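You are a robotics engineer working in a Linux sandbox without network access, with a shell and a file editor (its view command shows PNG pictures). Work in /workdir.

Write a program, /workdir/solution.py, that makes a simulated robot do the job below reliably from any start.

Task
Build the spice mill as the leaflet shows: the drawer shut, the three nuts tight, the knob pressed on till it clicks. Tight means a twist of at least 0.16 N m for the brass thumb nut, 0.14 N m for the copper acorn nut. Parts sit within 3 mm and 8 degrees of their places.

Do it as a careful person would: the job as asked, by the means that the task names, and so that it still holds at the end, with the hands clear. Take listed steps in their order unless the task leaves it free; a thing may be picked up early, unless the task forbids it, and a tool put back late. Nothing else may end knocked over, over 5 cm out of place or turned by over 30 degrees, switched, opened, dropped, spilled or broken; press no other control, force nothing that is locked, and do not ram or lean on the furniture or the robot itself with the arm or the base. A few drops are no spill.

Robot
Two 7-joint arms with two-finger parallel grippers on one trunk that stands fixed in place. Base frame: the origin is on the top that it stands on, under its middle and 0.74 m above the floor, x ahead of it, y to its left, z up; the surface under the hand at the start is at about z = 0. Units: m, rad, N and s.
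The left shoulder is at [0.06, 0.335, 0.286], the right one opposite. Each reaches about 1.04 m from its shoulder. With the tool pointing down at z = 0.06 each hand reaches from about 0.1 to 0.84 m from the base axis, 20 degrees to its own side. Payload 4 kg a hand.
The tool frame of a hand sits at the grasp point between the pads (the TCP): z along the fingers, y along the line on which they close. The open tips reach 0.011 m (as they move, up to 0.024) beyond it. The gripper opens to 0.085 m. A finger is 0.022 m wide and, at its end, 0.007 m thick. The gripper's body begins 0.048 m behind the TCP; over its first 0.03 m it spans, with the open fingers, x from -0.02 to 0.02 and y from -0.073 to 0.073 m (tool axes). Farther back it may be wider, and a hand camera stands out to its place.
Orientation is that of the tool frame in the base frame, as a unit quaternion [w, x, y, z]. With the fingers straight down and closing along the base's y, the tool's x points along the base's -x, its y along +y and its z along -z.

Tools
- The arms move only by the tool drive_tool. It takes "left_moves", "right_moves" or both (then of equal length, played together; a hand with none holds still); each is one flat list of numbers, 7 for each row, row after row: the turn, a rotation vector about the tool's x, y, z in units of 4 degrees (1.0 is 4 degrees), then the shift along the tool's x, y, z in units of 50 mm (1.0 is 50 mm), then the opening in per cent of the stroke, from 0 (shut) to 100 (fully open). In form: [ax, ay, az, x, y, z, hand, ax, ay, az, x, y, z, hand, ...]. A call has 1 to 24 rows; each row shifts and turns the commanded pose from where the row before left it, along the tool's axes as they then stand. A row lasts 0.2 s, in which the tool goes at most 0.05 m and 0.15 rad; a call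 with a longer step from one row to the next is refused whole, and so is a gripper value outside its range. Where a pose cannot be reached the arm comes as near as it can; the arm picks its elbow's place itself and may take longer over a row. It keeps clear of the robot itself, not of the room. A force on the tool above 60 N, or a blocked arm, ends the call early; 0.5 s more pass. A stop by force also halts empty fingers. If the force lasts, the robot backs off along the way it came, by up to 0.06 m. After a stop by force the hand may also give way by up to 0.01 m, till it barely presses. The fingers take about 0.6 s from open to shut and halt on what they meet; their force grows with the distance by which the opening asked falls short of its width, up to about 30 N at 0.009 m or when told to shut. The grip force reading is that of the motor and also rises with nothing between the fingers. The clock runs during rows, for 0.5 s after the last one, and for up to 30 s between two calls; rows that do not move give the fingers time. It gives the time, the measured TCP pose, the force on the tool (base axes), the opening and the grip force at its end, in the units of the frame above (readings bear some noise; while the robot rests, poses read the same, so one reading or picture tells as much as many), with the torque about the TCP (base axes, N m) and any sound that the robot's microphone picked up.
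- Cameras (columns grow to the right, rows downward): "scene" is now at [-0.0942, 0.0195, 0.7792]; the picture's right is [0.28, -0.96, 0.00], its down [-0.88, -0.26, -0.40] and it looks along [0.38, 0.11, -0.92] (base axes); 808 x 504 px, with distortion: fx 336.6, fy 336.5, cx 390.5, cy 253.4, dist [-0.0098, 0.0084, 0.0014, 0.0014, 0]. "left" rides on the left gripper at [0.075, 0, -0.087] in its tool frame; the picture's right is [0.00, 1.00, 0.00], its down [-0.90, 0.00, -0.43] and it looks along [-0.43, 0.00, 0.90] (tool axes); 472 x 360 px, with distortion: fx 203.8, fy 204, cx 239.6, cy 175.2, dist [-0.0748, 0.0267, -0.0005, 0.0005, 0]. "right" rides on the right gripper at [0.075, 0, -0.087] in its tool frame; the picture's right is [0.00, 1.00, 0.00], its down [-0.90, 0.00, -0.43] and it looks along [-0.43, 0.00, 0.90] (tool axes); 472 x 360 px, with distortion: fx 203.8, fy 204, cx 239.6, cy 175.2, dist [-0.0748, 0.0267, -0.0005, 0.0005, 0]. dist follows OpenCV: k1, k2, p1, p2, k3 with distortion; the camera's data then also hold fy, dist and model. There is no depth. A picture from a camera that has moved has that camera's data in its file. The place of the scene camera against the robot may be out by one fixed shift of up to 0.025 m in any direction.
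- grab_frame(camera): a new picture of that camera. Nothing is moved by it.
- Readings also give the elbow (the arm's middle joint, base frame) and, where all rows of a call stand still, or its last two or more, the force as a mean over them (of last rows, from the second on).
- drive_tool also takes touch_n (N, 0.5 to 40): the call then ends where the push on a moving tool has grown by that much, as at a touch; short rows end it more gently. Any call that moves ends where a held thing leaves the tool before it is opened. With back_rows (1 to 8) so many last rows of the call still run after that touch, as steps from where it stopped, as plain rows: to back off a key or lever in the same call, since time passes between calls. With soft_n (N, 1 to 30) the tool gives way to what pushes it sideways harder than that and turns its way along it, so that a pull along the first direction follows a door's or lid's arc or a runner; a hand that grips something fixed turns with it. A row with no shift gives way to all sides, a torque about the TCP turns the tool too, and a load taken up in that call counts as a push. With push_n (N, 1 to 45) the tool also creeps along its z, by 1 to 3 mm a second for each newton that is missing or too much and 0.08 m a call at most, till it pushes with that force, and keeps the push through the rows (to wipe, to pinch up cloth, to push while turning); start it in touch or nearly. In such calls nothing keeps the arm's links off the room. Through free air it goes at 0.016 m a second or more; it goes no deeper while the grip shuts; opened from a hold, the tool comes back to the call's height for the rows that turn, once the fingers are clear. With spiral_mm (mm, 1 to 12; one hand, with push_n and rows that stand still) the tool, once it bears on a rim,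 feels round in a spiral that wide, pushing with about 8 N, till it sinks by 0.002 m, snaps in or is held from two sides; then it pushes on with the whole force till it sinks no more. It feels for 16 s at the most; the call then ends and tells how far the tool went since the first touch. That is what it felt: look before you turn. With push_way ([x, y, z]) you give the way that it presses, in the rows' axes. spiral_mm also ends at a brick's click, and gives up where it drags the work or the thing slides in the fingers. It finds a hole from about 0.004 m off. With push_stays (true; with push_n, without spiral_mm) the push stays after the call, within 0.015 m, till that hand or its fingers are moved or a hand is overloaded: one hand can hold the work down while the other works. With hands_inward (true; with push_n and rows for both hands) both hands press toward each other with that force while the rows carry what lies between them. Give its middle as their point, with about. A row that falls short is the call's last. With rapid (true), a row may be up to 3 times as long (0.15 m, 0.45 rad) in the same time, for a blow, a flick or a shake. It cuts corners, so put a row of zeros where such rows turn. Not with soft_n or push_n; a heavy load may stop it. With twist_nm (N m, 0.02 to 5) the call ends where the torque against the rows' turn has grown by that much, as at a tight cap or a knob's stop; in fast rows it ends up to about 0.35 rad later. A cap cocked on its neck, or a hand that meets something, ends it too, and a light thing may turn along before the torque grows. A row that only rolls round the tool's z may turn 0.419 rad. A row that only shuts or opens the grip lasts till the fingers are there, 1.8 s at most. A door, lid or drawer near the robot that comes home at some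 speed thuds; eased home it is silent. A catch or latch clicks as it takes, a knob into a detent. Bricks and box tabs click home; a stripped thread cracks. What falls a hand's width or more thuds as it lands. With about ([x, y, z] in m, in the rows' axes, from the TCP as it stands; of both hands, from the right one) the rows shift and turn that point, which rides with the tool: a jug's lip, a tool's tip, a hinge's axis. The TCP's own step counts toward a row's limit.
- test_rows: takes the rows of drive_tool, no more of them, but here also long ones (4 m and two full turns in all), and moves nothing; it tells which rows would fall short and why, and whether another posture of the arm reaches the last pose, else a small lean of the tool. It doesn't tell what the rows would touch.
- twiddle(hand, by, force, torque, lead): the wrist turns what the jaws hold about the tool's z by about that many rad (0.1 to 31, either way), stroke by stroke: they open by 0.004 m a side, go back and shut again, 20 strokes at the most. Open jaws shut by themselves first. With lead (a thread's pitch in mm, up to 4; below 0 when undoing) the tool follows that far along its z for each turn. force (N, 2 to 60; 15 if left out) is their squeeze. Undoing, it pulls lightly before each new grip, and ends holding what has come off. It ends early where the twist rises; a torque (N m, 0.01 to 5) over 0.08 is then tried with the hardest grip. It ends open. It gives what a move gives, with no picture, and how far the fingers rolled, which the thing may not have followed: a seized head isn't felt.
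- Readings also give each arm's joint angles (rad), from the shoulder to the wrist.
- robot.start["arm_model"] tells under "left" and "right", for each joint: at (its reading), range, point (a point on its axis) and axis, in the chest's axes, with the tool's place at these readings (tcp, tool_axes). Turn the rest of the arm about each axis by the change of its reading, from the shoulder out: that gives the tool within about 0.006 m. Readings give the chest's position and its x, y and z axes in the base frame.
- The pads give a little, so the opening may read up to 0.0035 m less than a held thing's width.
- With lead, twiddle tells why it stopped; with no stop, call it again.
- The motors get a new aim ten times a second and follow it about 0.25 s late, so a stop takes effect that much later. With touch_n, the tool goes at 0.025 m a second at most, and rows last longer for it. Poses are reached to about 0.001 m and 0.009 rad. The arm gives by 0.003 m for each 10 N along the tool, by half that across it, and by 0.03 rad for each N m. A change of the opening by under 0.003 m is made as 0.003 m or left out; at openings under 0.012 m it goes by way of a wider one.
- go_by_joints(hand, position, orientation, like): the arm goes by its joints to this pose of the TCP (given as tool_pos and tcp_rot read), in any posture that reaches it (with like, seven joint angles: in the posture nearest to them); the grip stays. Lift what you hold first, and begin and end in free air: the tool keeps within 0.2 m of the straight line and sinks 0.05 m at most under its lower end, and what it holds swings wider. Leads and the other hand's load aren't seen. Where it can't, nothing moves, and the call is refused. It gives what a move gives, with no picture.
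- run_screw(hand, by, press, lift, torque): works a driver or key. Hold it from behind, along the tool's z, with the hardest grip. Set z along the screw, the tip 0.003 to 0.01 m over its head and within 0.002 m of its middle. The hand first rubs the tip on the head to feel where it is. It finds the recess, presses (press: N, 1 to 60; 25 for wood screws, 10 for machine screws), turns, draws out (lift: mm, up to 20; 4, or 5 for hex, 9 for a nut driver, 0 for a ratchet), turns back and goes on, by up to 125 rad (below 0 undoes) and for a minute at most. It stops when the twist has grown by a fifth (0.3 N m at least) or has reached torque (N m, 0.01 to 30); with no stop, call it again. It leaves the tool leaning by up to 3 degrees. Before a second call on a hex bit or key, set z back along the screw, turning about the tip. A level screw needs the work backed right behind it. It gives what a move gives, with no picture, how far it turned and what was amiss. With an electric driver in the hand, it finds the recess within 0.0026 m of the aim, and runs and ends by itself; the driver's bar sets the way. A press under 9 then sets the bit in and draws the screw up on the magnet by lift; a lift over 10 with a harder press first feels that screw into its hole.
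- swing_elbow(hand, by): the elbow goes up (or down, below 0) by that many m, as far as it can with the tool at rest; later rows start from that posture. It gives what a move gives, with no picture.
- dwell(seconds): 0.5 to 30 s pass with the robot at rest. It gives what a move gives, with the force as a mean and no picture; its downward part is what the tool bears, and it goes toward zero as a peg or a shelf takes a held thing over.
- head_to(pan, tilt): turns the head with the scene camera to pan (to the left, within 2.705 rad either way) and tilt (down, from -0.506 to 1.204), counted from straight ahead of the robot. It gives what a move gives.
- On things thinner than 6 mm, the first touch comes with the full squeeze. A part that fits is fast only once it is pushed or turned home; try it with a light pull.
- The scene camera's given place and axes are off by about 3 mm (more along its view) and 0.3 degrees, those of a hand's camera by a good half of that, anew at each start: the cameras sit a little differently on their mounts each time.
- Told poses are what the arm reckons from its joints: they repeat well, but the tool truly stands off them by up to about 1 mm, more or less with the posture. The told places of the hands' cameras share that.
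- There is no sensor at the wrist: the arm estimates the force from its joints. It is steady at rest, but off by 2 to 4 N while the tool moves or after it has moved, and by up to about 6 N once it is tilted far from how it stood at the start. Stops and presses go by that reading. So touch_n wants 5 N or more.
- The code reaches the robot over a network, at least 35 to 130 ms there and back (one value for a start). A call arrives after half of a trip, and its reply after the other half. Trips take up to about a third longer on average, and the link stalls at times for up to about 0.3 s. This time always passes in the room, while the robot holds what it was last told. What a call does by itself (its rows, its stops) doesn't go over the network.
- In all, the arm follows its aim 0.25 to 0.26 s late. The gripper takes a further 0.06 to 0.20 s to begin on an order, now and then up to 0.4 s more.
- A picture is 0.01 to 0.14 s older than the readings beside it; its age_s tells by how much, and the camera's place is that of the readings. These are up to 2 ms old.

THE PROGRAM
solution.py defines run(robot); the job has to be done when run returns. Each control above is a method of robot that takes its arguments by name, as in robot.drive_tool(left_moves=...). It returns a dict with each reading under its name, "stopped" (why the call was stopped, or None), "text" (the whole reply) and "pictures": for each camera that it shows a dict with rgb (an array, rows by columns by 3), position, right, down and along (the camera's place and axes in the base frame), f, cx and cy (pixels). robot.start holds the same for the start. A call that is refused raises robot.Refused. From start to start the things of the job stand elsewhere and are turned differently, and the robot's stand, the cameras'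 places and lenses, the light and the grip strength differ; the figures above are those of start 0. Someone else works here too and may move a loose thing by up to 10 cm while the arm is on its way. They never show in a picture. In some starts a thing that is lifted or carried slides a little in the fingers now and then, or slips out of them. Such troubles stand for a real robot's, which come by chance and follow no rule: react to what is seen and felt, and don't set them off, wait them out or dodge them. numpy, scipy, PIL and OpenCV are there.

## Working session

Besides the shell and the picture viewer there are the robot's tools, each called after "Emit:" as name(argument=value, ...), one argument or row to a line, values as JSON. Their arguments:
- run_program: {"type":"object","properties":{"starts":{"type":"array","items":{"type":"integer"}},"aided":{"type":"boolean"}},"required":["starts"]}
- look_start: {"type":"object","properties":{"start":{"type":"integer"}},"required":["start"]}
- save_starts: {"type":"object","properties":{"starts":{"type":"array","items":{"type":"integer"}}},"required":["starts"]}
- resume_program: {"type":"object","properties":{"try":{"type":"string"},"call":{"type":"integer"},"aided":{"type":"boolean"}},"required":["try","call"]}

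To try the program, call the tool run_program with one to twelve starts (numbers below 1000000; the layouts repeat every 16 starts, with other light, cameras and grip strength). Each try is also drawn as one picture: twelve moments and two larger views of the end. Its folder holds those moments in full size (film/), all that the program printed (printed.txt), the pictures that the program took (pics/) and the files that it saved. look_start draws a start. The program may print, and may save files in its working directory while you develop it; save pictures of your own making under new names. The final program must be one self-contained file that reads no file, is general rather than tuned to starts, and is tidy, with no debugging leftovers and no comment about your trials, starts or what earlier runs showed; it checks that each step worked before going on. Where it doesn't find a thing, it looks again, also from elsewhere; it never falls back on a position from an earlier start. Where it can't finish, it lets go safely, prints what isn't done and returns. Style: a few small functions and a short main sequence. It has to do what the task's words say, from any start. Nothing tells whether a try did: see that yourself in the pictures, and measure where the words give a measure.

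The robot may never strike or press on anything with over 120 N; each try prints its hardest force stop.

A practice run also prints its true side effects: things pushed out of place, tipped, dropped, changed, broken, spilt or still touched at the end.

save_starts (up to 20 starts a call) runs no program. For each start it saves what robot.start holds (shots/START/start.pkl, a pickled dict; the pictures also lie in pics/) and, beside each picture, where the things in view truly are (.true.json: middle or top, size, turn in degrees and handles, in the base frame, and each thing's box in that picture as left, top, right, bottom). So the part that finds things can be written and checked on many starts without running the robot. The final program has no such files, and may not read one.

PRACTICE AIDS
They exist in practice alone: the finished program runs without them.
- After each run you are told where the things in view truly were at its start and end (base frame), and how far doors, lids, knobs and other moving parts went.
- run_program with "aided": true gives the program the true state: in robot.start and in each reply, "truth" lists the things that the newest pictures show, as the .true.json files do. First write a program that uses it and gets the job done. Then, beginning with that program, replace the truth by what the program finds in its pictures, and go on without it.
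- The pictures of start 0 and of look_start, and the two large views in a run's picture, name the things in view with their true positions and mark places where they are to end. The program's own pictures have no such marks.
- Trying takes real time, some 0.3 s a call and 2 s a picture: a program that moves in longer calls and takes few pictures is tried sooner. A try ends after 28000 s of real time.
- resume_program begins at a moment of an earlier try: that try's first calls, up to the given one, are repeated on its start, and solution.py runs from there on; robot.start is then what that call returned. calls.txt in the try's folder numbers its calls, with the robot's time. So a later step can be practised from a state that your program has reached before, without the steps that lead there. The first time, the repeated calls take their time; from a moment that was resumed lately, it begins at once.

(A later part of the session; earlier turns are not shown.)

```bash
cd /workdir && cat src/g_job.py
```

```text
# ---------------------------------------------------------------- the steps

DRAWER_OUT, DRAWER_HALF, DRAWER_SHUT = mm(0, [-120, -68, -18], [13, 9.5, 8])
DRAWER_WAY = mm([0, 0, 2, -2, 2, -2, 0], [-109, -109, -107, -105, -103, -101, -99], [13, 7.5, 7.5, 7.5, 8, 8, 9])
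PUSHING = combos(turn('x', [0, 20, 40]), turn('z', [90, 270]), DOWN, shift(z=-fingertip(0)))
DROOP = turn('y', 6)
TAPS = place(np.r_[turn('z', [0, 120, 240, 60, 180, 300]) @ mm(1.5), all_round(60) @ mm(2.8)])[:, :2]
THREAD, FORK = 0.006, 0.027
TWIST = {'thumb nut': 0.28, 'acorn nut': 0.25}


def straight(kind):
    """A cost that rules out all grips but those along the part's axis."""
    return np.where(norm(place(grips(kind).poses @ shift(z=-1))[:, :2], axis=1) < 0.001, 0, np.inf)


def find_front(bench, box):
    """Looks at both long sides of the box, for the one with the bright label over the dark opening."""
    sides, contrasts = box.pose @ all_round(180), [0.25, 0.25]
    for i, side in enumerate(sides):
        for view in bench.look_at(place(side @ mm(0, -50, 45)), 0.25, turn('z', heading(side) + 90) @ OBLIQUE):
            label, opening = (view.pixels(place(side @ mm(np.arange(-20, 21), -50, z))) for z in (50, 35))
            contrasts[i] = np.median(sample(view.colour[..., 0], label) - sample(view.colour[..., 0], opening))
    box.pose = sides[np.argmax(contrasts)]


def choose_site(bench, box):
    """A pose for the box that both hands reach and where the drawer can go in; and the parts in the way there."""
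    sites = np.r_[[box.pose], combos(shift(*np.mgrid[0.3:0.53:0.02, -0.12:0.13:0.02]), all_round(15))]
    shifted = np.arange(len(sites)) > 0
    cost = 3 * shifted + (norm((place(sites) - (0.41, 0, 0)) / (0.13, 0.11, 1), axis=1)) ** 4 + (heading(inv(box.pose) @ sites) / 150) ** 2
    aside, ahead, _ = place(inv(bench.area) @ sites @ DRAWER_OUT).T
    cost += 99 * ((ahead < -0.55) | (place(sites @ DRAWER_OUT)[:, 0] < 0.25)) + 5 * (ahead > -0.11 * (abs(aside) < 0.28))
    cost += np.interp(place(inv(bench.area) @ sites)[:, 1], [-0.11, -0.07, -0.069], [0, 1.5, 3])
    in_way = {}
    for thing in bench.things:
        if thing is not box:
            points = thing.points[thing.points[:, 2] < 0.1]
            x, y, _ = np.moveaxis(moved(np.float32(inv(sites)), np.float32(points[::len(points) // 600 + 1])), -1, 0)
            lane = ((abs(x) < 0.06) & (abs(y + 0.125) < 0.068)).any(1) & (thing.kind != 'drawer')
            gap = np.maximum(abs(x) - 0.066, abs(y) - 0.057).min(1)
            effort = min(bench.effort(thing), 99) if thing.kind in GRIPS else 99
            leaning = thing.kind == 'spindle' and gap[0] < 0.003
            in_way[thing] = lane | shifted & (leaning | (gap < (0.045 if thing.kind in GRIPS else 0.015)))
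            cost += in_way[thing] * (3 + effort / 2) + ~shifted * (gap < 0.06) * effort / 2
    best = cost.argmin()
    return sites[best], [thing for thing in in_way if in_way[thing][best] and thing.kind in GRIPS]


def stand_box(bench):
    box = bench.the('box')
    find_front(bench, box)
    site, in_way = choose_site(bench, box)
    bench.reserved = [Thing('box', site), Thing('drawer', site @ DRAWER_OUT)]
    for thing in sorted(in_way, key=lambda thing: thing.kind != 'spindle'):
        bench.make_room(thing)
        bench.put_aside(thing)
    if not np.allclose(site, box.pose):
        bench.put_down(bench.fetch(box, [site]), site)
    bench.add_to_mill(box)


def aim(bench, hand, seat, base):
    """Brings the load over its seat on the base. Returns the pose in which, by the pictures, it will sit."""
    twin, view = bench.carry(hand, base.pose @ seat)
    bench.see_mill(view)
    if base.kind == 'crank':
        fit(base, [view], (0, 0, 0, 0, 0, 0.015), frame=level(base.pose), others=bench.things)
    if hand.load.kind == 'ring':  # it has little play, and over the spindle's top it is still far from its hole
        hand.drive(shift(z=0.026) @ base.pose @ seat @ twin @ inv(hand.grip), step=0.005, touch_n=8)
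        bench.see_mill(bench.see_load(hand))
    return base.pose @ seat @ twin


def tap_in(bench, hand, seat, base):
    """Tries the seat and spots round it till the load goes down. If a tap tips the load, the gap is on its low side."""
    aside = np.zeros(2)
    for spot in TAPS:
        if bench.lower(hand, shift(*aside) @ aim(bench, hand, seat, base)) < 0.004:
            return True
        hand.rise(0.018)
        bench.see_load(hand)
        aside = aside + 0.0014 * unit(hand.load.pose[:2, 2]) if tilt(hand.load.pose) > 3 else spot
    return False


def rub_in(bench, hand, seat, base):
    """Lowers the load, and feels round for the seat if it stands on a rim."""
    goal = aim(bench, hand, seat, base)
    if bench.lower(hand, goal) > 0.0035:
        hand.press(8, spiral_mm=4)
        hand.rise(min(goal[2, 3] - (hand.pose @ hand.grip)[2, 3] - 0.002, 0), **GENTLY)
    return (hand.pose @ hand.grip)[2, 3] - goal[2, 3] < 0.004


def offer(bench, hand, seat, base='box'):
    """Sets the load on its seat. A wide part would tip in the fingers if it were rubbed."""
    kind, base = hand.load.kind, bench.the(base)
    if not (tap_in if kind in ('ring', 'hopper', 'bridge') else rub_in)(bench, hand, seat, base):
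        raise Trouble(f'the {kind} did not go on')
    bench.offered = [Thing(kind, base.pose @ seat)]


def put_on(bench, thing, seat):
    hand = bench.fetch(thing, [bench.the('box').pose @ seat])
    offer(bench, hand, seat)
    return hand


def count_in(bench):
    """Counts the offered part to the mill, if it has been seen on its seat."""
    for seat, thing in product(bench.offered, bench.loose):
        off = inv(seat.pose) @ thing.pose
        if thing.kind == seat.kind and norm(place(off)) < 0.005 and tilt(off) < 8:
            thing.pose = seat.pose @ turn('z', heading(off))
            bench.add_to_mill(thing)
            return True
    return False


def fit_part(bench, mount, kind, seat):
    """Mounts a part, lets go, and looks whether it sits as it should."""
    if count_in(bench):
        return
    thing = bench.the(kind)
    if thing not in bench.loose:
        raise Trouble(f'no loose {kind} is to be seen')
    if bench.effort(thing) > bench.effort(thing, *bench.mill) + 30:
        shove_mill(bench, thing)
    hand = mount(bench, thing, seat)
    bench.let_go(hand)
    view = hand.look()
    bench.see_mill(view)
    thing.pose = bench.offered[0].pose
    if fit(thing, [view], (0.001, 0.001, 0.0015, 0, 0, 0.1 * (kind == 'crank')), frame=thing.pose, others=bench.mill) < 0.26:
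        thing.pose = bench.find_on_mill(bench.offered[0]).pose
    if not count_in(bench):
        raise Trouble(f'the {kind} lies askew')


def reach_for(bench, thing, poises, opening, extra=0):
    """Chooses a hand and one of these tool poses in the frame of a fitted thing."""
    cost = bench.costs(thing.pose @ poises, opening, bench.heights(*(bench.mill if opening else []))) + extra
    cost += [[hand.parked] for hand in bench.hands]
    if np.isinf(cost.min()):
        raise Trouble(f'no hand can get at the {thing.kind}')
    hand = bench.hands[cost.argmin() // len(poises)]
    bench.use(hand)
    return hand, poises[cost.argmin() % len(poises)]


def hover(bench, hand, thing, poise):
    """Goes with open fingers to above a pose in the thing's frame, and looks where the mill now is."""
    hand.asked = STROKE
    hand.travel(shift(z=0.06) @ thing.pose @ poise, bench.heights())
    view = hand.look()
    bench.see_mill(view)
    return view


def shove_mill(bench, thing):
    """Pushes the mill away from a part that has fallen too close to it for the fingers."""
    box, sides = bench.the('box'), all_round(90) @ mm(0, [-80, -90, -80, -90], 60)
    ways = shift(*0.05 * (box.pose @ sides)[:, :3, 1].T)
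    risks = bench.heights(*bench.mill).risk(mm(z=3) @ ways @ box.pose, box.shape.points)
    best = np.argmin(np.minimum(risks, 9) - 100 * norm(place(ways @ box.pose) - thing.middle, axis=1))
    hand, poise = reach_for(bench, box, sides[best] @ PUSHING[-2:], 0)
    hover(bench, hand, box, poise)
    hand.open_to(0)
    hand.drive(box.pose @ poise, shift(*1.3 * place(ways[best])) @ box.pose @ poise, step=0.004, touch_n=15)
    hand.drive(box.pose @ poise, step=0.015)
    bench.follow_mill(Thing('box', ways[best] @ box.pose))
    hover(bench, hand, box, poise)


def insert_drawer(bench):
    box, drawer = bench.the('box'), bench.the('drawer')
    aside, inward, _ = place(inv(box.pose) @ drawer.pose)
    if abs(aside) > 0.01 or not -0.1 < inward < 0 or abs(heading(inv(box.pose) @ drawer.pose)) > 15:
        hand = bench.fetch(drawer, box.pose @ [DRAWER_OUT, DRAWER_HALF])
        look_past_drawer(bench, hand)
        bench.carry(hand, box.pose @ DRAWER_OUT)
        out, *way = box.pose @ [DRAWER_OUT, *DRAWER_WAY, DRAWER_HALF] @ inv(hand.grip)  # down on the sill, then in with a wiggle
        hand.drive(out, **GENTLY)
        hand.settle(out)
        if hand.drive(*way, step=0.002, touch_n=10):
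            hand.drive(out, step=0.005)
            raise Trouble('the drawer did not go in')
        bench.offered = [Thing('drawer', box.pose @ DRAWER_HALF)]
        bench.let_go(hand)
    shut_drawer(bench)
    bench.add_to_mill(drawer)
    bench.reserved = []


def look_past_drawer(bench, hand):
    """Looks at the box from where the drawer in the hand doesn't hide it."""
    box, heights = bench.the('box'), bench.heights(hand.load)
    stands = combos(box.pose, all_round(30), mm(130, 0, 100), DOWN)
    stands = shift(z=hand.headroom(stands, heights)) @ stands
    turns = heading(inv(stands) @ box.pose @ DRAWER_OUT @ inv(hand.grip))
    hand.travel(stands[np.argmin(bench.costs(stands, hand.width, heights)[hand.index] + abs(turns) / 30)], heights)
    hand.load.pose = hand.pose @ hand.grip
    bench.see_mill(hand.look())


def see_drawer(bench, view):
    """Finds in a picture how far the drawer stands out."""
    shut, drawer = bench.the('box').pose @ DRAWER_SHUT, bench.the('drawer')
    found = [Thing('drawer', pose) for pose in shut @ mm(y=-np.arange(0, 80, 10))]
    ratings = [fit(thing, [view], (0, 0.006, 0, 0.04 * (i > 3), 0, 0), frame=thing.pose, others=set(bench.things) - {drawer})
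               for i, thing in enumerate(found)]
    if max(ratings) < 0.15:
        raise Trouble('the drawer is not in the box')
    drawer.pose = shut @ shift(y=(inv(shut) @ found[np.argmax(ratings)].pose)[1, 3])
    return (inv(drawer.pose) @ shut)[1, 3]


def shut_drawer(bench):
    """Pushes on the drawer's knob with shut fingers till a picture shows it shut."""
    box, drawer = bench.the('box'), bench.the('drawer')
    hand, poise = reach_for(bench, drawer, mm(0, -82, 10) @ PUSHING, 0)
    fingers = moved(poise, hand_points(0))
    slack = drawer.shape.ends[0, 1] - fingers[abs(fingers[:, 2] - 0.02) < 0.005, 1].max()
    see_drawer(bench, hover(bench, hand, drawer, poise))
    for further in (0.002, 0.004, 0.006):
        hand.open_to(0)
        hand.drive(shift(z=0.06) @ drawer.pose @ poise, drawer.pose @ poise, **GENTLY)
        drawer.pose = box.pose @ DRAWER_SHUT
        hand.drive(drawer.pose @ shift(y=slack + further) @ poise, step=0.003, touch_n=12)
        hand.drive(drawer.pose @ poise, shift(z=0.06) @ drawer.pose @ poise, step=0.015)
        if see_drawer(bench, hover(bench, hand, drawer, poise)) < 0.0015:
            return
    raise Trouble('the drawer does not shut')


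def helping(bench, tools, axis, opening):
    """What these poses cost each hand, which must keep clear of the other one as that turns about the upright axis."""
    points, wrists = moved(tools, hand_points(opening)[::3]) - axis, place(tools) - WRIST * tools[:, :3, 2] - axis
    room = norm(points[..., :2], axis=-1) - np.interp(points[..., 2], [-0.01, 0, 0.04, 0.08, 0.09], [0, 0.035, 0.055, 0.085, 0.12])
    clear = [(room.min(1) > 0) & (hand.sign * wrists[:, 1] > 0.06) for hand in bench.hands]
    return np.where(clear, bench.costs(tools, opening, bench.heights(*(bench.mill if opening else []))), np.inf)


def corners(box):
    """The tool's poses that have the shut fingers just over a corner of the box."""
    spots = mm([50, 50, -50, -50], [40, -40, 40, -40], 90)
    return combos(box, spots, all_round(15), turn('y', [25, 40, 55]), DOWN, all_round(90), shift(z=-fingertip(0)))


def forks(cranks):
    """The tool's poses that have the end of such a crank between the open fingers."""
    return combos(cranks, mm(66), turn('y', 70), DOWN, all_round(180), shift(z=-fingertip(FORK)))


def braces(bench, kind, seat):
    """The ways to hold the box down or, for the acorn nut, the crank still: their costs for each hand, the poses, the opening."""
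    box, opening = bench.the('box'), FORK * (kind == 'acorn nut')
    tools = forks(level(bench.the('crank').pose)) if opening else corners(box.pose)
    return helping(bench, tools, place(box.pose @ seat), opening), tools, opening


@contextmanager
def braced(bench, helper, kind, seat):
    """Has the helping hand hold against the twist of a nut."""
    cost, tools, opening = braces(bench, kind, seat)
    if np.isinf(cost[helper.index].min()):
        raise Trouble(f'the {helper.side} hand cannot hold the mill')
    tool = tools[cost[helper.index].argmin()]
    outside = shift(*-0.06 * unit(tool[:2, 2])) @ tool
    helper.fold(READY)
    helper.asked = opening
    helper.travel(outside, bench.heights())
    helper.drive(tool, step=0.005, touch_n=10)
    if not opening:
        helper.rise(-0.02, **GENTLY)
        helper.press(14, rows=6, push_stays=True)
    try:
        yield
    finally:
        helper.drive(tool, outside, step=0.01)
        bench.park(helper)


def start_nut(bench, nut, seat):
    """Sets a nut on its thread and gives it a first turn."""
    extra = straight(nut.kind) + braces(bench, nut.kind, seat)[0].min(1)[::-1, None] / 2
    hand = bench.fetch(nut, [bench.the('box').pose @ seat], extra)
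    offer(bench, hand, shift(z=THREAD) @ seat)
    nut.pose, hand.load = hand.pose @ hand.grip, None
    with braced(bench, bench.other(hand), nut.kind, seat) if nut.kind == 'acorn nut' else nullcontext():
        for _ in range(2):
            hand.screw(seat[2, 3] + 0.032, TWIST[nut.kind])
    return hand


def round_nut(nut):
    """The tool's poses for turning a fitted nut, and the opening that passes over it."""
    width = grips(nut.kind).widths[0]
    return combos(mm(z=4.5), all_round(15), DOWN, shift(z=-fingertip(width))), width + PLAY


def tighten(bench, seat):
    """Turns the nut that was fitted last down its thread, till it twice holds against more twist than is asked."""
    nut, turned = bench.mill[-1], 0
    nut.pose, twist = bench.the('box').pose @ seat, TWIST[nut.kind]
    poises, opening = round_nut(nut)
    hand, poise = reach_for(bench, nut, poises, opening, braces(bench, nut.kind, seat)[0].min(1)[::-1, None] / 2)
    view = hover(bench, hand, nut, poise)
    if nut.kind == 'acorn nut':
        see_crank(bench, view)
    hand.open_to(opening)
    hand.drive(nut.pose @ poise, **GENTLY)
    with braced(bench, bench.other(hand), nut.kind, seat):
        height = (nut.pose @ poise)[2, 3]
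        for _ in range(16):
            stroke, stopped = hand.screw(height, twist)
            turned += stroke
            if (stopped or turned > 32) and all(hand.try_nut(height, 0.7 * twist) for _ in range(2)):
                break
        else:
            raise Trouble(f'the {nut.kind} did not come tight')
    bench.let_go(hand)


def see_crank(bench, view):
    """Corrects the crank's turn by a picture, and returns it in degrees from the box's long side."""
    crank, hub = bench.the('crank'), shift(*place(bench.the('crank').pose))
    for turns, least in (([SAME], 0.2), (all_round(12), 0.13)):
        found = [Thing('crank', pose) for pose in hub @ turns @ inv(hub) @ crank.pose]
        for leeway in (0.12, 0.03):
            ratings = [fit(thing, [view], (0, 0, 0, 0, 0, leeway), frame=hub, others=set(bench.things) - {crank}) for thing in found]
        if max(ratings) > least:
            crank.pose = found[np.argmax(ratings)].pose
            return heading(inv(bench.the('box').pose) @ crank.pose)
    raise Trouble('the crank is not to be seen')


def put_on_crank(bench, crank, seat):
    """Turns the crank on the spindle till it drops on the square, and leaves it where a hand can hold it."""
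    box, seats = bench.the('box'), seat @ all_round(5)
    nut = box.pose @ seat @ mm(z=9.5)
    cost = helping(bench, forks(box.pose @ seats), place(nut), FORK).reshape(2, len(seats), -1).min(2)
    cost += (bench.holds('acorn nut', nut, bench.heights())[0] + straight('acorn nut')).min(1)[::-1, None]
    cost -= [[5 * norm(bench.the('acorn nut').middle - helper.shoulder)] for helper in bench.hands]
    seat = seats[(cost + np.roll(cost, 2, 1) + np.roll(cost, -2, 1)).argmin() % len(seats)]
    hand = bench.fetch(crank, box.pose @ seat @ turn('z', [-50, 50]), straight('crank'))
    offer(bench, hand, mm(z=8.5) @ seat @ turn('z', -50))
    for degrees, wobble in ((50, 0), (50, 0), (-50, 1.2), (-50, 1.2), (50, 1.2), (50, 1.2)):
        rows = np.arange(1, 25)
        way = turn('z', degrees * rows / 24) @ mm(wobble * np.sin(rows * np.pi / 3), wobble * np.sin(rows * np.pi / 4))
        hand.drive(*hand.pose @ hand.grip @ way @ inv(hand.grip), push_n=4)
        if (hand.pose @ hand.grip)[2, 3] < seat[2, 3] + 0.0035:
            break
    else:
        raise Trouble('the crank did not drop on the square')
    hand.drive(hand.pose @ hand.grip @ turn('z', heading(inv(hand.pose @ hand.grip) @ box.pose @ seat)) @ inv(hand.grip), swing=0.06)
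    bench.offered = [Thing('crank', box.pose @ seat @ DROOP)]
    return hand


def turn_crank(bench):
    """Turns the crank by its nut till it points along the box, as in the leaflet."""
    nut, crank = bench.the('acorn nut'), bench.the('crank')
    crank.pose, (poises, opening) = level(crank.pose), round_nut(nut)
    hand, poise = reach_for(bench, nut, poises, opening)
    for _ in range(6):
        off = np.clip(see_crank(bench, hover(bench, hand, nut, poise)), -100, 100)
        if abs(off) < 3:
            return
        first, last = nut.pose @ turn('z', [off / 2, -off / 2]) @ poise
        hand.asked = opening
        hand.drive(shift(z=0.03) @ first)
        hand.drive(first, **GENTLY)
        hand.open_to(0)
        hand.drive(last, swing=0.08)
        crank.pose = crank.pose @ turn('z', -off)
        bench.let_go(hand)
    raise Trouble('the crank does not turn')


def put_on_knob(bench, knob, seat):
    turn_crank(bench)
    hand = bench.fetch(knob, [bench.the('crank').pose @ seat], straight('knob'))
    offer(bench, hand, mm(z=3) @ seat, 'crank')
    return hand


def press_knob(bench):
    """Presses on the knob with shut fingers, harder and harder, till it clicks."""
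    knob = bench.the('knob')
    if not any(hand.clicked for hand in bench.hands):
        hand, poise = reach_for(bench, knob, combos(mm(z=42), all_round(15), DOWN, shift(z=-fingertip(0))), 0)
        hover(bench, hand, knob, poise)
        hand.open_to(0)
        hand.drive(knob.pose @ mm(z=-12) @ poise, **GENTLY)
        for force in (14, 22, 30, 38, 45):
            if not hand.clicked:
                hand.press(force, rows=8)
        hand.rise(0.05, step=0.01)
        if not hand.clicked:
            raise Trouble('the knob does not click')


STEPS = [
    ('table found', Bench.find_bearings),
    ('parts found', Bench.survey),
    ('box stood ready', stand_box),
    ('drawer in and shut', insert_drawer),
    ('spindle in', fit_part, put_on, 'spindle', mm(z=46)),
    ('burr ring in', fit_part, put_on, 'ring', mm(z=60)),
    ('hopper on', fit_part, put_on, 'hopper', mm(z=75)),
    ('first pillar on', fit_part, put_on, 'pillar', mm(50, 0, 72)),
    ('second pillar on', fit_part, put_on, 'pillar', mm(-50, 0, 72)),
    ('bridge on', fit_part, put_on, 'bridge', mm(z=113)),
    ('first thumb nut on', fit_part, start_nut, 'thumb nut', mm(50, 0, 121)),
    ('first thumb nut tight', tighten, mm(50, 0, 121)),
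    ('second thumb nut on', fit_part, start_nut, 'thumb nut', mm(-50, 0, 121)),
    ('second thumb nut tight', tighten, mm(-50, 0, 121)),
    ('crank on', fit_part, put_on_crank, 'crank', mm(z=142.5)),
    ('acorn nut on', fit_part, start_nut, 'acorn nut', mm(z=152)),
    ('acorn nut tight', tighten, mm(z=152)),
    ('knob on', fit_part, put_on_knob, 'knob', mm(72, 0, 9)),
    ('knob clicked home', press_knob),
    ('crank along the box', turn_crank),
    ('drawer still shut', shut_drawer),
]


def lay_down(bench, hand):
    """Puts the load on a free spot or, failing that, on whatever is under it."""
    heights, ways = bench.heights(hand.load), twins(hand.load.kind) @ inv(hand.grip)
    with suppress(Trouble, bench.robot.Refused):
        hand.rise(hand.headroom(hand.pose, heights), step=0.005)
        spots = sorted(bench.free_spots(hand.load), key=lambda spot: bench.costs(spot @ ways, hand.width + PLAY, heights)[hand.index].min())
        for spot in spots[:1]:
            bench.put_down(hand, spot)
    if hand.load:
        hand.rise(-hand.pose[2, 3], **GENTLY)
        bench.let_go(hand)


def free_hands(bench):
    """Draws both hands clear and lays down what they hold."""
    for hand in sorted(bench.hands, key=lambda hand: tilt(hand.pose)):
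        if hand.load:
            lay_down(bench, hand)
        elif not hand.parked:
            bench.let_go(hand)
        bench.park(hand)


def attempt(bench, name, step, *arguments):
    """Does a step; after a mishap it looks over the table again and has another go, in another way if there is one."""
    for hand in bench.hands:
        hand.misses = []
    for again in range(7):
        try:
            if again:
                free_hands(bench)
                bench.survey(closely=again > 2)
            step(bench, *arguments)
            return True
        except (Trouble, bench.robot.Refused) as trouble:
            print(f'{name}: {trouble}')
            for hand in bench.hands:
                hand.misses += [] if hand.parked else [hand.aim]
        except Danger as danger:
            print(f'{name}: {danger}')
            break
    return False


def run(robot):
    bench = Bench(robot)
    for done, step in enumerate(STEPS):
        if not attempt(bench, *step):
            print('Not done:', ', '.join(name for name, *_ in STEPS[done:]))
            break
    with suppress(Trouble, Danger, robot.Refused):
        free_hands(bench)
```

```bash
cd /workdir && cat harness.py mk.sh dr.sh x3.py lg.sh why.sh ed.py; ls runs | tail -30
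```

```text
import pickle, time, builtins, traceback, sys
np.set_printoptions(precision=4, suppress=True, linewidth=170)
NAMES={'wooden mill box':'box','small wooden drawer':'drawer','steel burr spindle':'spindle','iron burr ring':'ring','brass hopper':'hopper','brass bridge bar':'bridge','copper pillar':'pillar','steel crank':'crank','brass thumb nut':'thumb nut','copper acorn nut':'acorn nut','black crank knob':'knob','wooden parts board':'board','leaflet':'leaflet'}
SPY=None
def log(*a):
    with open('log.txt','a') as f: builtins.print(f'[{SPY.n} {SPY.last["time"]:.0f}s p{len(SPY.pics)-1}]',*a,file=f)
def print(*a):
    log('PRINT',*a); builtins.print(f'[{SPY.n}]',*[str(x)[:150] for x in a])
class Spy:
    def __init__(s,robot):
        s.r=robot; s.start=robot.start; s.Refused=robot.Refused; s.last=robot.start; s.pics=[]; s.n=0; s.drift=0; s.bench=None; s.marks={}
    def __getattr__(s,name):
        def f(**k):
            s.n+=1
            r=getattr(s.r,name)(**k)
            if name=='grab_frame':
                p=dict(r['pictures'][k['camera']]); p.update(cam=k['camera'],n=s.n,truth=r.get('truth'),read={a:b for a,b in s.last.items() if a not in('pictures','text','truth','arm_model')},
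                    why=[x.name for x in traceback.extract_stack()][-6:-2],things=[(t.kind,t.pose.copy(),t in s.bench.mill) for t in s.bench.things],
                    loads={h.side:(h.load.kind,h.grip.copy()) for h in s.bench.hands if h.load})
                s.pics.append(p)
            elif name!='test_rows':
                s.last=r; h=k.get('hand') or ('left' if 'left_moves' in k else 'right')
                if r['stopped'] or name=='twiddle' or 'push_n' in k: log('  ',name,h,{a:b for a,b in k.items() if a in('push_n','spiral_mm','touch_n')},r[h+'_tool_pos'],r[h+'_ft_force'],r[h+'_opening'],str(r['stopped'])[:100],r.get('fingers rolled',''),r.get('strokes',''),r[h+'_joint angles'][6] if name=='twiddle' else '',r.get(f'the {h} tool went since the first touch',''))
                if name=='twiddle' and 'truth' in r:
                    s.n+=1; T=s.r.grab_frame(camera=h)['truth']; N=[x for x in T if 'nut' in x['name']]
                    if N: x=min(N,key=lambda x:norm(np.subtract(x['centre'],r[h+'_tool_pos']))); log('   true nut',x['yaw'],x['centre'][2],[(y['name'][-5:],y['yaw']) for y in T if y['name'][-3:] in('box','ank')],r[h+'_torque'][2])
                for l in r['text'].split('\n'):
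                    if 'heard' in l: log('  ',l)
                q=r[h+'_joint angles']
                if s.bench and len(s.bench.fixed)>1:
                    room=0.21-moved(inv(s.bench.area),np.array(r[h+'_elbow']))[0,1]
                    if room<0.105: log('   WALL',name,h,round(room,3),q,r[h+'_tool_pos'])
                if name=='swing_elbow' or abs(q[6])>3.03 or abs(q[5])>2.03: log('   joints',name,h,q)
                if abs(q[2])>max(0.8,s.drift+0.2) and s.n>6: s.drift=abs(q[2]); log('   drift',h,q)
            return r
        return f
def versus(t):
    T=[x for x in (SPY.pics[-1]['truth'] or []) if NAMES.get(x['name'])==t.kind] if SPY.pics else []
    if not T: return ''
    x=min(T,key=lambda x:norm(t.middle-x['centre']))
    return f"err {(1000*(t.middle-x['centre'])).round(1)}"+('' if t.shape.round else f" yaw {(heading(t.pose)-x['yaw']+90)%360-90:.1f}")+(f" tilt {tilt(t.pose):.1f}/{x['tilt']}" if x['tilt'] or tilt(t.pose)>1 else '')
_align=align
def align(things,views,*a,**k):
    c,r=_align(things,views,*a,**k); who=[x.name for x in traceback.extract_stack()[-4:-1] if x.name!='fit'][-1]
    if who not in('rate','rate_leaning','<genexpr>','camera_mount','see_load','find_leaflet','<listcomp>','<lambda>','fit_mill','see_crank','see_drawer','find_on_mill'):
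        t=Thing(things[0].kind,c@things[0].pose)
        log('  ',who,t.kind,f'{r:.2f} moved',(1000*(t.middle-things[0].middle)).round(1),f'{np.degrees(norm(rotvec(c))):.1f}',versus(t))
    return c,r
def wrap(cls,name,show):
    f=getattr(cls,name)
    def g(self,*a,**k):
        r=f(self,*a,**k); log(' ',name,*show(self,r,*a)); return r
    setattr(cls,name,g)
wrap(Bench,'pick',lambda b,h,t,c,tools:(t.kind,h.side,f'cost {c.min():.1f} tilt {180-tilt(h.pose):.0f} w {h.opening} F {h.reading[h.side+"_grasp_force"]}',place(h.pose)))
wrap(Bench,'lower',lambda b,r,h,g:(f'left {1000*r:.1f} tilt {180-tilt(h.pose):.0f}',))
wrap(Bench,'put_down',lambda b,r,h,s:(place(s),))
wrap(Bench,'survey',lambda b,r:(len(b.loose)+len(b.mill),))
wrap(Bench,'inspect',lambda b,r,t:(t.kind,f'tilt {tilt(t.pose):.0f} r {r:.2f}',versus(t)))
_fm=Bench.fit_mill; RT=[]
def fm(*a): r=_fm(*a); RT.append(r[0]); return r
Bench.fit_mill=fm
def rt(): s=f'{max(RT,default=0):.2f}'+(f' WIDE {RT[0]:.2f}' if len(RT)>1 else ''); RT.clear(); return s
wrap(Bench,'see_mill',lambda b,r,v:(rt(),versus(b.mill[0])))
wrap(Bench,'find_on_mill',lambda b,r,s:(r.kind,(1000*(r.middle-s.middle)).round(1),versus(r)))
wrap(Bench,'see_load',lambda b,r,h:(h.load.kind,'=',versus(h.load)))
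wrap(Bench,'hunt',lambda b,r,k,v:(k,[versus(t) for t in r]))
wrap(Bench,'find_bearings',lambda b,r:(versus(b.the('leaflet')),))
class G: see_crank=see_crank; see_drawer=see_drawer
wrap(G,'see_crank',lambda b,r,v:(round(r,1),versus(b.the('crank')))); see_crank=G.see_crank
wrap(G,'see_drawer',lambda b,r,v:(round(1000*r,1),versus(b.the('drawer')))); see_drawer=G.see_drawer
_init=Bench.__init__
def init(self,robot): _init(self,robot); SPY.bench=self
Bench.__init__=init
_attempt=attempt
STEPS[1]=(STEPS[1][0],Bench.survey)
def attempt(bench,name,*a):
    log('STEP',name); SPY.marks[name]=(SPY.n,[(t.kind,t.pose.tolist(),g) for g in('fixed','loose','mill','reserved') for t in getattr(bench,g)],[(h.parked,h.home,h.asked) for h in bench.hands])
    return _attempt(bench,name,*a)
_run=run
def run(robot):
    global SPY
    SPY=Spy(robot)
    try: _run(SPY)
    except Exception: log(traceback.format_exc()); print('CRASH',traceback.format_exc()[-140:])
    finally:
        log('END cpu',time.process_time())
        pickle.dump(dict(start=SPY.start,pics=SPY.pics,marks=SPY.marks,mounts={h.side:h.mount for h in SPY.bench.hands}),open('log.pkl','wb'))
(python mock.py 0 1 2 3 4 5 6 7 > o1.txt 2>&1 &  python mock.py 8 9 10 11 12 13 14 15 > o2.txt 2>&1; wait); cat o1.txt o2.txt | cut -c1-330
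for f in $(ls -v runs/$1*/log.txt); do echo "== $f $(grep find_bear $f | cut -d']' -f2-)"; grep TRUE $f | awk '$NF>2{printf "%s/%s ",$5,$NF}'; echo; grep -E "PRINT|RIGHTED|TROUBLE|hunt|blocked|passed its" $f | sed 's/  */ /g; s/ [0-9]*s p/ p/' | cut -c1-120; done

def drop_all(bench):
    rng=np.random.default_rng(int(1e4*abs(bench.robot.start['left_tool_pos'][0])))
    small=[t for t in bench.loose if t.kind not in('box','board','drawer','spindle','hopper')]
    for t in sorted(small,key=lambda t:t.middle[1]):
        try:
            hand=bench.pick(t,*bench.holds(t.kind,t.pose,bench.heights(t)))
            to=unit(np.array([.4,0,0])-t.middle)*(1,1,0)*rng.uniform(.03,.12)
            up=max(rng.uniform(.02,.07),*hand.headroom(shift(*np.linspace(0,1.3*to,6).T)@hand.pose,bench.heights(t))+.02)
            hand.rise(up); hand.load=None; R=hand.pose[:3,:3]; w=100*(hand.opening+.008)/STROKE
            hand.call('drive_tool',**{hand.side+'_moves':np.ravel([[0,0,0,*(to/5)@R/.05,w*(i>1)] for i in range(6)]).tolist()})
            t.pose=shift(*to*.7)@t.pose; hand.open_to(STROKE); log('DROPPED',t.kind,round(up+.02,3))
        except Trouble as e: log('DROP TROUBLE',e); free_hands(bench)
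    bench.survey(); T={}
    for p in SPY.pics[-45:]:
        if 'pick' not in p['why']:
            for x in p['truth']: T[x['name'],tuple(x['centre'])]=x
    for x in T.values(): log('TRUE',NAMES.get(x['name']),x['centre'],x['tilt'])
DONE=[]
def right_up(bench,kind):
    c=[t for t in bench.loose if t.kind==kind and all(norm(t.middle-d)>.01 for d in DONE)]
    if not c: raise Trouble('missing '+kind)
    t=c[0]; log('RIGHT',kind,t.middle,round(tilt(t.pose)))
    if tilt(t.pose)>3 or t.pose[2,3]>.003:
        hand=bench.fetch(t,[shift(.4,0,.14)],straight(kind) if kind in('thumb nut','acorn nut','knob','crank') else 0)
        lay_down(bench,hand); log('RIGHTED',kind,versus(t))
    DONE.append(t.middle)
def attempt2(bench,kind):
    for h in bench.hands: h.misses=[]
    for again in range(3):
        try:
            if again: free_hands(bench); bench.survey()
            return right_up(bench,kind)
        except (Trouble,bench.robot.Refused) as e:
            log('PRINT',kind,e)
            for h in bench.hands: h.misses+=[] if h.parked else [h.aim]
            if 'cannot be gripped' in str(e) or 'missing' in str(e): break
    print('FAILED',kind); free_hands(bench)
STEPS[2:]=[('drop',drop_all)]+[(k,attempt2,k) for k in('acorn nut','thumb nut','thumb nut','knob','pillar','pillar','ring','crank','bridge')]
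#!/bin/sh
# lg.sh run start from to  (call numbers)
awk -v a=$3 -v b=$4 '{n=substr($1,2)+0; if(n>=a&&n<=b)print}' /workdir/runs/$1_start$2/log.txt | sed "s/  */ /g; s/stopped in row//; s/the force on the tool changed.*/touch/; s/drive_tool //; s/\[ /[/g; s/'//g" | cut -c1-${5:-200}
#!/bin/sh
# why.sh run pattern lines
for f in $(ls -v /workdir/runs/$1*/log.txt); do grep -B${3:-3} "PRINT.*$2" $f | sed "s/^/$(echo $f | sed 's/.*start\([0-9]*\).*/\1/') /; s/  */ /g; s/stopped in row//; s/the force on the tool changed.*/touch/" | cut -c1-175; done
def sub(f,*pairs):
    f='/workdir/'+(f if '.' in f else 'src/'+f+'.py'); s=open(f).read()
    for a,b in zip(pairs[::2],pairs[1::2]):
        assert s.count(a)==1,(s.count(a),a)
        s=s.replace(a,b)
    open(f,'w').write(s)
def between(f,a,b,new):
    """replace from the start of a up to (not including) b"""
    f='/workdir/'+(f if '.' in f else 'src/'+f+'.py'); s=open(f).read(); assert s.count(a)==1,(s.count(a),a)
    i=s.index(a); j=s.index(b,i+1) if b else len(s)
    open(f,'w').write(s[:i]+new+s[j:])
032_start51
032_start56
033_start27
033_start31
033_start34
033_start36
033_start40
033_start42
033_start43
033_start46
033_start47
033_start56
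034_start48
034_start49
034_start50
034_start52
034_start53
034_start54
034_start55
034_start57
034_start58
034_start59
034_start62
034_start63
038_start64
038_start65
038_start66
038_start69
038_start73
038_start79
```

```bash
cd /workdir && cat t47.py sp.py dv.py t46.py
```

```text
"""replay all inspections"""
from dv import *
from multiprocessing import Pool
def one(r):
    d=pickle.load(open(r,'rb')); P=d['pics']; out=[]
    if not any('inspect' in p['why'] for p in P) or not P[-1]['truth'] or 'start63' in r: return out
    log=open(r[:-3]+'txt').read(); import re
    for m in re.finditer(r'p(\d+)\]   inspect (\w+(?: nut)?) tilt',log):
        i,kind=int(m[1]),m[2]; Q=[p for p in P[i-2:i+1] if 'look_round' in p['why']]; V=[]
        if not Q: continue
        for p in Q:
            v=View(p); h=p['cam']; X=rpose(p['read'],h); v.pose=X@d['mounts'][h]; blank(v,p['read'][h+'_opening'],X); V.append(v)
        B=Bench.__new__(Bench); B.fixed=[]; B.mill=[]; B.loose=[Thing(a,b) for a,b,c in Q[0]['things']]; B.look_round=lambda t:V
        c=place(V[0].pose@shift(z=.19)); t=min([t for t in B.loose if t.kind==kind],key=lambda t:norm(t.middle-c),default=None)
        if not t: continue
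        t0=time.time(); a=tilt(t.pose); rt=B.inspect(t); T=min([x for x in truths(Q) if x.kind==kind],key=lambda x:norm(x.middle-t.middle),default=None)
        if T: e=1000*norm(t.middle-T.middle); dt=abs(tilt(t.pose)-tilt(T.pose))
        out.append((rt,not T or e>2.5 or dt>8 and kind!='pillar',f'{r[5:-8]} p{i} {kind} {rt:.2f} '+(f'err {e:.1f} tilt {a:.0f}>{tilt(t.pose):.0f}/{tilt(T.pose):.0f}' if T else 'no truth')+f' {time.time()-t0:.0f}s'))
    return out
R=sum(Pool(2).map(one,sorted(sum([glob.glob(f'runs/{a}*/log.pkl') for a in sys.argv[1:]],[])),1),[])
print(len(R),np.sort([r[0] for r in R]).round(2)); print(*[r[2] for r in R if r[1] or r[0]<0.18],sep='\n')
"""sp.py run:pic[:kind] ... -> v/sp.png ; draws believed things (green) ; kind crops round it"""
from dv import *
from functools import lru_cache
L=lru_cache(3)(load); ims=[]
for a in sys.argv[2:]:
    r,i,*k=a.split(':'); d=L(f'{sys.argv[1]}_start{r}'); p=d['pics'][int(i)]; v=p['view']
    if k:
        T=[t for t in map(tthing,[x for x in p['truth'] or [] if NAMES.get(x['name'],'').startswith(k[0])])] or [Thing(a,b) for a,b,c in p['things'] if a.startswith(k[0])]
        t=min(T,key=lambda t:norm(t.middle-place(p['tool']))); c=v.pixels(t.middle); f=190/max(30,1.6*t.shape.radius/norm(t.middle-place(v.pose))*204)
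        im=cv2.warpAffine(gam(bgr(p),0.7),np.float32([[f,0,190-f*c.real],[0,f,190-f*c.imag]]),(380,380),flags=cv2.INTER_CUBIC)
        if len(k)>1:
            for q in (v.pixels(expected_edges(t,v,())[0])-c)*f+190*(1+1j): cv2.circle(im,(int(q.real*8),int(q.imag*8)),6,(0,255,0),-1,cv2.LINE_AA,3)
    else: im=cv2.resize(gam(bgr(p),0.7),(498,380))
    ims.append(label(im,a))
rows=[[]]
for im in ims:
    if sum(x.shape[1] for x in rows[-1])+im.shape[1]>1520: rows.append([])
    rows[-1].append(im)
rows=[np.hstack(r) for r in rows]; W=max(r.shape[1] for r in rows)
cv2.imwrite('v/sp.png',np.vstack([np.pad(r,((0,0),(0,W-r.shape[1]),(0,0))) for r in rows]))
import os; os.environ["OPENBLAS_NUM_THREADS"]="1"; os.environ["OMP_NUM_THREADS"]="1"; import cv2; cv2.setNumThreads(1)
import sys,glob,pickle,time,json
for f in sorted(glob.glob('/workdir/src/[a-y]*.py')): exec(compile(open(f).read(),f,'exec'))
from vw import gam,bgr,grid,up
np.set_printoptions(precision=4,suppress=True,linewidth=170)
NAMES={'wooden mill box':'box','small wooden drawer':'drawer','steel burr spindle':'spindle','iron burr ring':'ring','brass hopper':'hopper','brass bridge bar':'bridge','copper pillar':'pillar','steel crank':'crank','brass thumb nut':'thumb nut','copper acorn nut':'acorn nut','black crank knob':'knob','wooden parts board':'board','leaflet':'leaflet'}
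def tthing(t,sg=1):
    k=NAMES[t['name']]
    if k=='leaflet': return Thing(k,shift(*t['centre'][:2])@turn('z',t['yaw'])@shift(y=-.0965))
    return Thing(k,shift(*t['centre'])@turn('z',t['yaw'])@turn('x',sg*t['tilt'])@shift(*-SHAPES[k].middle))
def draw(p,v,things,others=(),f=4,size=None,col=(0,255,0),centre=None):
    E=[expected_edges(t,v,others) for t in things]; pt=np.concatenate([e[0] for e in E]); w=np.concatenate([e[2] for e in E])
    px=v.pixels(pt); c=v.pixels(things[0].middle if centre is None else centre)
    if size is None:
        r=max(14,1.25*max(abs((px-c).real).max(),abs((px-c).imag).max())) if len(px) else 50; size=380; f=size/2/r
    M=np.float32([[f,0,size/2-f*c.real],[0,f,size/2-f*c.imag]])
    im=cv2.warpAffine(gam(bgr(p),0.75),M,(size,size),flags=cv2.INTER_CUBIC)
    for q in (px-c)*f+size/2*(1+1j): cv2.circle(im,(int(q.real*8),int(q.imag*8)),6,col,-1,cv2.LINE_AA,3)
    return im
def label(im,s): cv2.putText(im,s,(4,16),0,0.5,(0,255,255),1,cv2.LINE_AA); return im

def rpose(d,h):
    q=list(d[h+'_tcp_rot']); T=shift(*d[h+'_tool_pos']); T[:3,:3]=Rotation.from_quat(q[1:]+q[:1]).as_matrix(); return T
def shot(s):
    d=pickle.load(open(f'shots/{s}/start.pkl','rb')); P=[d['pictures'][c] for c in('scene','left','right')]; V=[View(P[0])]
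    for h,p in zip(('left','right'),P[1:]):
        v=View(p); v.pose=rpose(d,h)@camera_mount(p); V.append(v)
        blank(v,.0853,rpose(d,h))
    T={}
    for c in('scene','left','right'):
        for t in json.load(open(f'shots/{s}/pics/000_{c}.true.json'))['things']: T[t['name'],tuple(t['centre'])]=t
    return d,P,V,list(T.values())

def load(run):
    """log of a run: pictures with calibrated .view and truth Things"""
    d=pickle.load(open(f'runs/{run}/log.pkl','rb')); M=d.get('mounts') or {h:camera_mount(d['start']['pictures'][h]) for h in('left','right')}
    for p in d['pics']:
        v=p['view']=View(p); h=p['cam']
        if h!='scene':
            T=p['tool']=rpose(p['read'],h); v.pose=T@M[h]; blank(v,p['read'][h+'_opening'],T)
    return d
def truths(pics):
    T={}
    for p in pics:
        for t in p['truth'] or []:
            if t['name'] in NAMES and not any(k[0]==t['name'] and norm(np.subtract(k[1],t['centre']))<.004 for k in T): T[t['name'],tuple(t['centre'])]=t
    return [tthing(t) for t in T.values()]
SURV=sorted([r[5:] for r in glob.glob('runs/02[34]_start*')],key=lambda r:int(r[9:]))

def blank(v,w,T): v.free &= v.clear_of(np.concatenate([moved(T, quads(grid)) for grid in hand_solids(w)[:4]]))
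"""suspects for a kind: run group kind"""
from dv import *
from t21 import survey_views
d=load(sys.argv[1]); I=survey_views(d,int(sys.argv[2]))[:23]; V=[d['pics'][i]['view'] for i in I]; kind=sys.argv[3]
T=[(Thing(a,b),c) for a,b,c in d['pics'][I[-1]+1]['things']]; known=[t for t,c in T if t.kind!=kind or c]; known.sort(key=lambda t:t.kind not in('robot','leaflet','box','board'))
TT=[t for t in truths([d['pics'][i] for i in I]) if t.kind==kind]; print([(t.middle,tilt(t.pose)) for t in TT])
S=Search(V,known,known[1].pose); t0=time.time()
for t in S.suspects(kind): print(t.middle,round(tilt(t.pose)),round(rate_leaning(t,V,known,2000),2),time.time()-t0)
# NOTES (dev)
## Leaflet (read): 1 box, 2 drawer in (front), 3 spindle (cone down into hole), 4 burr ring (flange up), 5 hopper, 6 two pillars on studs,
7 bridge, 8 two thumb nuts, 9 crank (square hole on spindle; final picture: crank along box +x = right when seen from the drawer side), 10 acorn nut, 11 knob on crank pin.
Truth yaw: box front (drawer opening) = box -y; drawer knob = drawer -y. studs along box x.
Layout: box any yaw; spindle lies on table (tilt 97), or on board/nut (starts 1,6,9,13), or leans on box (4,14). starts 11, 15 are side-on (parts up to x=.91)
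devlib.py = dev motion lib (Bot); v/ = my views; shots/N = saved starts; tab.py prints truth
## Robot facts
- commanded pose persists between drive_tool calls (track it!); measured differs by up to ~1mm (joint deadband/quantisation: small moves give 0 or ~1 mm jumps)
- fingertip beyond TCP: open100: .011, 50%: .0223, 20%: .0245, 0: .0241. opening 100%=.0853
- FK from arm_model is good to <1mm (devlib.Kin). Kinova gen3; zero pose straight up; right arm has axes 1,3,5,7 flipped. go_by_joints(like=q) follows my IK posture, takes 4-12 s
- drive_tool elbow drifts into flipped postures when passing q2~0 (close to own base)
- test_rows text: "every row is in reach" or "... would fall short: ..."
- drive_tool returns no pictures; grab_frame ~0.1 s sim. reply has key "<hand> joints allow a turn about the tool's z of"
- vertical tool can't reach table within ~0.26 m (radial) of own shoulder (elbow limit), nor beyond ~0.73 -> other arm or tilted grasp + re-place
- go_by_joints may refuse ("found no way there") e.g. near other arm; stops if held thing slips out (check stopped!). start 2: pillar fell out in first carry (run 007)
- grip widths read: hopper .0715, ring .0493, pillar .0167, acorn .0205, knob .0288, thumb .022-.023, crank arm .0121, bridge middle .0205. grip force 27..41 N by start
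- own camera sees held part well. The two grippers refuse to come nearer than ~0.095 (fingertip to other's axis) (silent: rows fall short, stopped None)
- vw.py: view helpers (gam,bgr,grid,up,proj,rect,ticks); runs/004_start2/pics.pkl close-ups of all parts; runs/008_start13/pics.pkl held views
## Geometry (mm; about truth centres)
box: base plate 132x113x8, body ~117x97, top plate ~127x107 z 62..72, hole d40, bearing disc d25 z~55 w/ funnel d10->5.5, studs d6 at x=+-50 top z127; opening 58 wide z 8..43 in -y face; brass label above it
drawer: body 56 wide y -33..+56, h~32; front plate 68 wide y -39..-33 h39; knob d14 to y=-56 at z~20
spindle (s along axis from centre): pin -56..-49 d5, cone -49..-26 d30->9, shaft d9 to 41.5, square 7 to 50.5, thread d6 to 56. lying: axis dir = truth yaw+-90
bridge 120x20x8, bar 13.5 wide, holes d7.5 at +-50, d12 middle; on board rails z18..26. crank: hub 18sq (hole 7.5sq) at -36, pin d5.5 top z24 at +36 (boss d18), arm 12 wide
```

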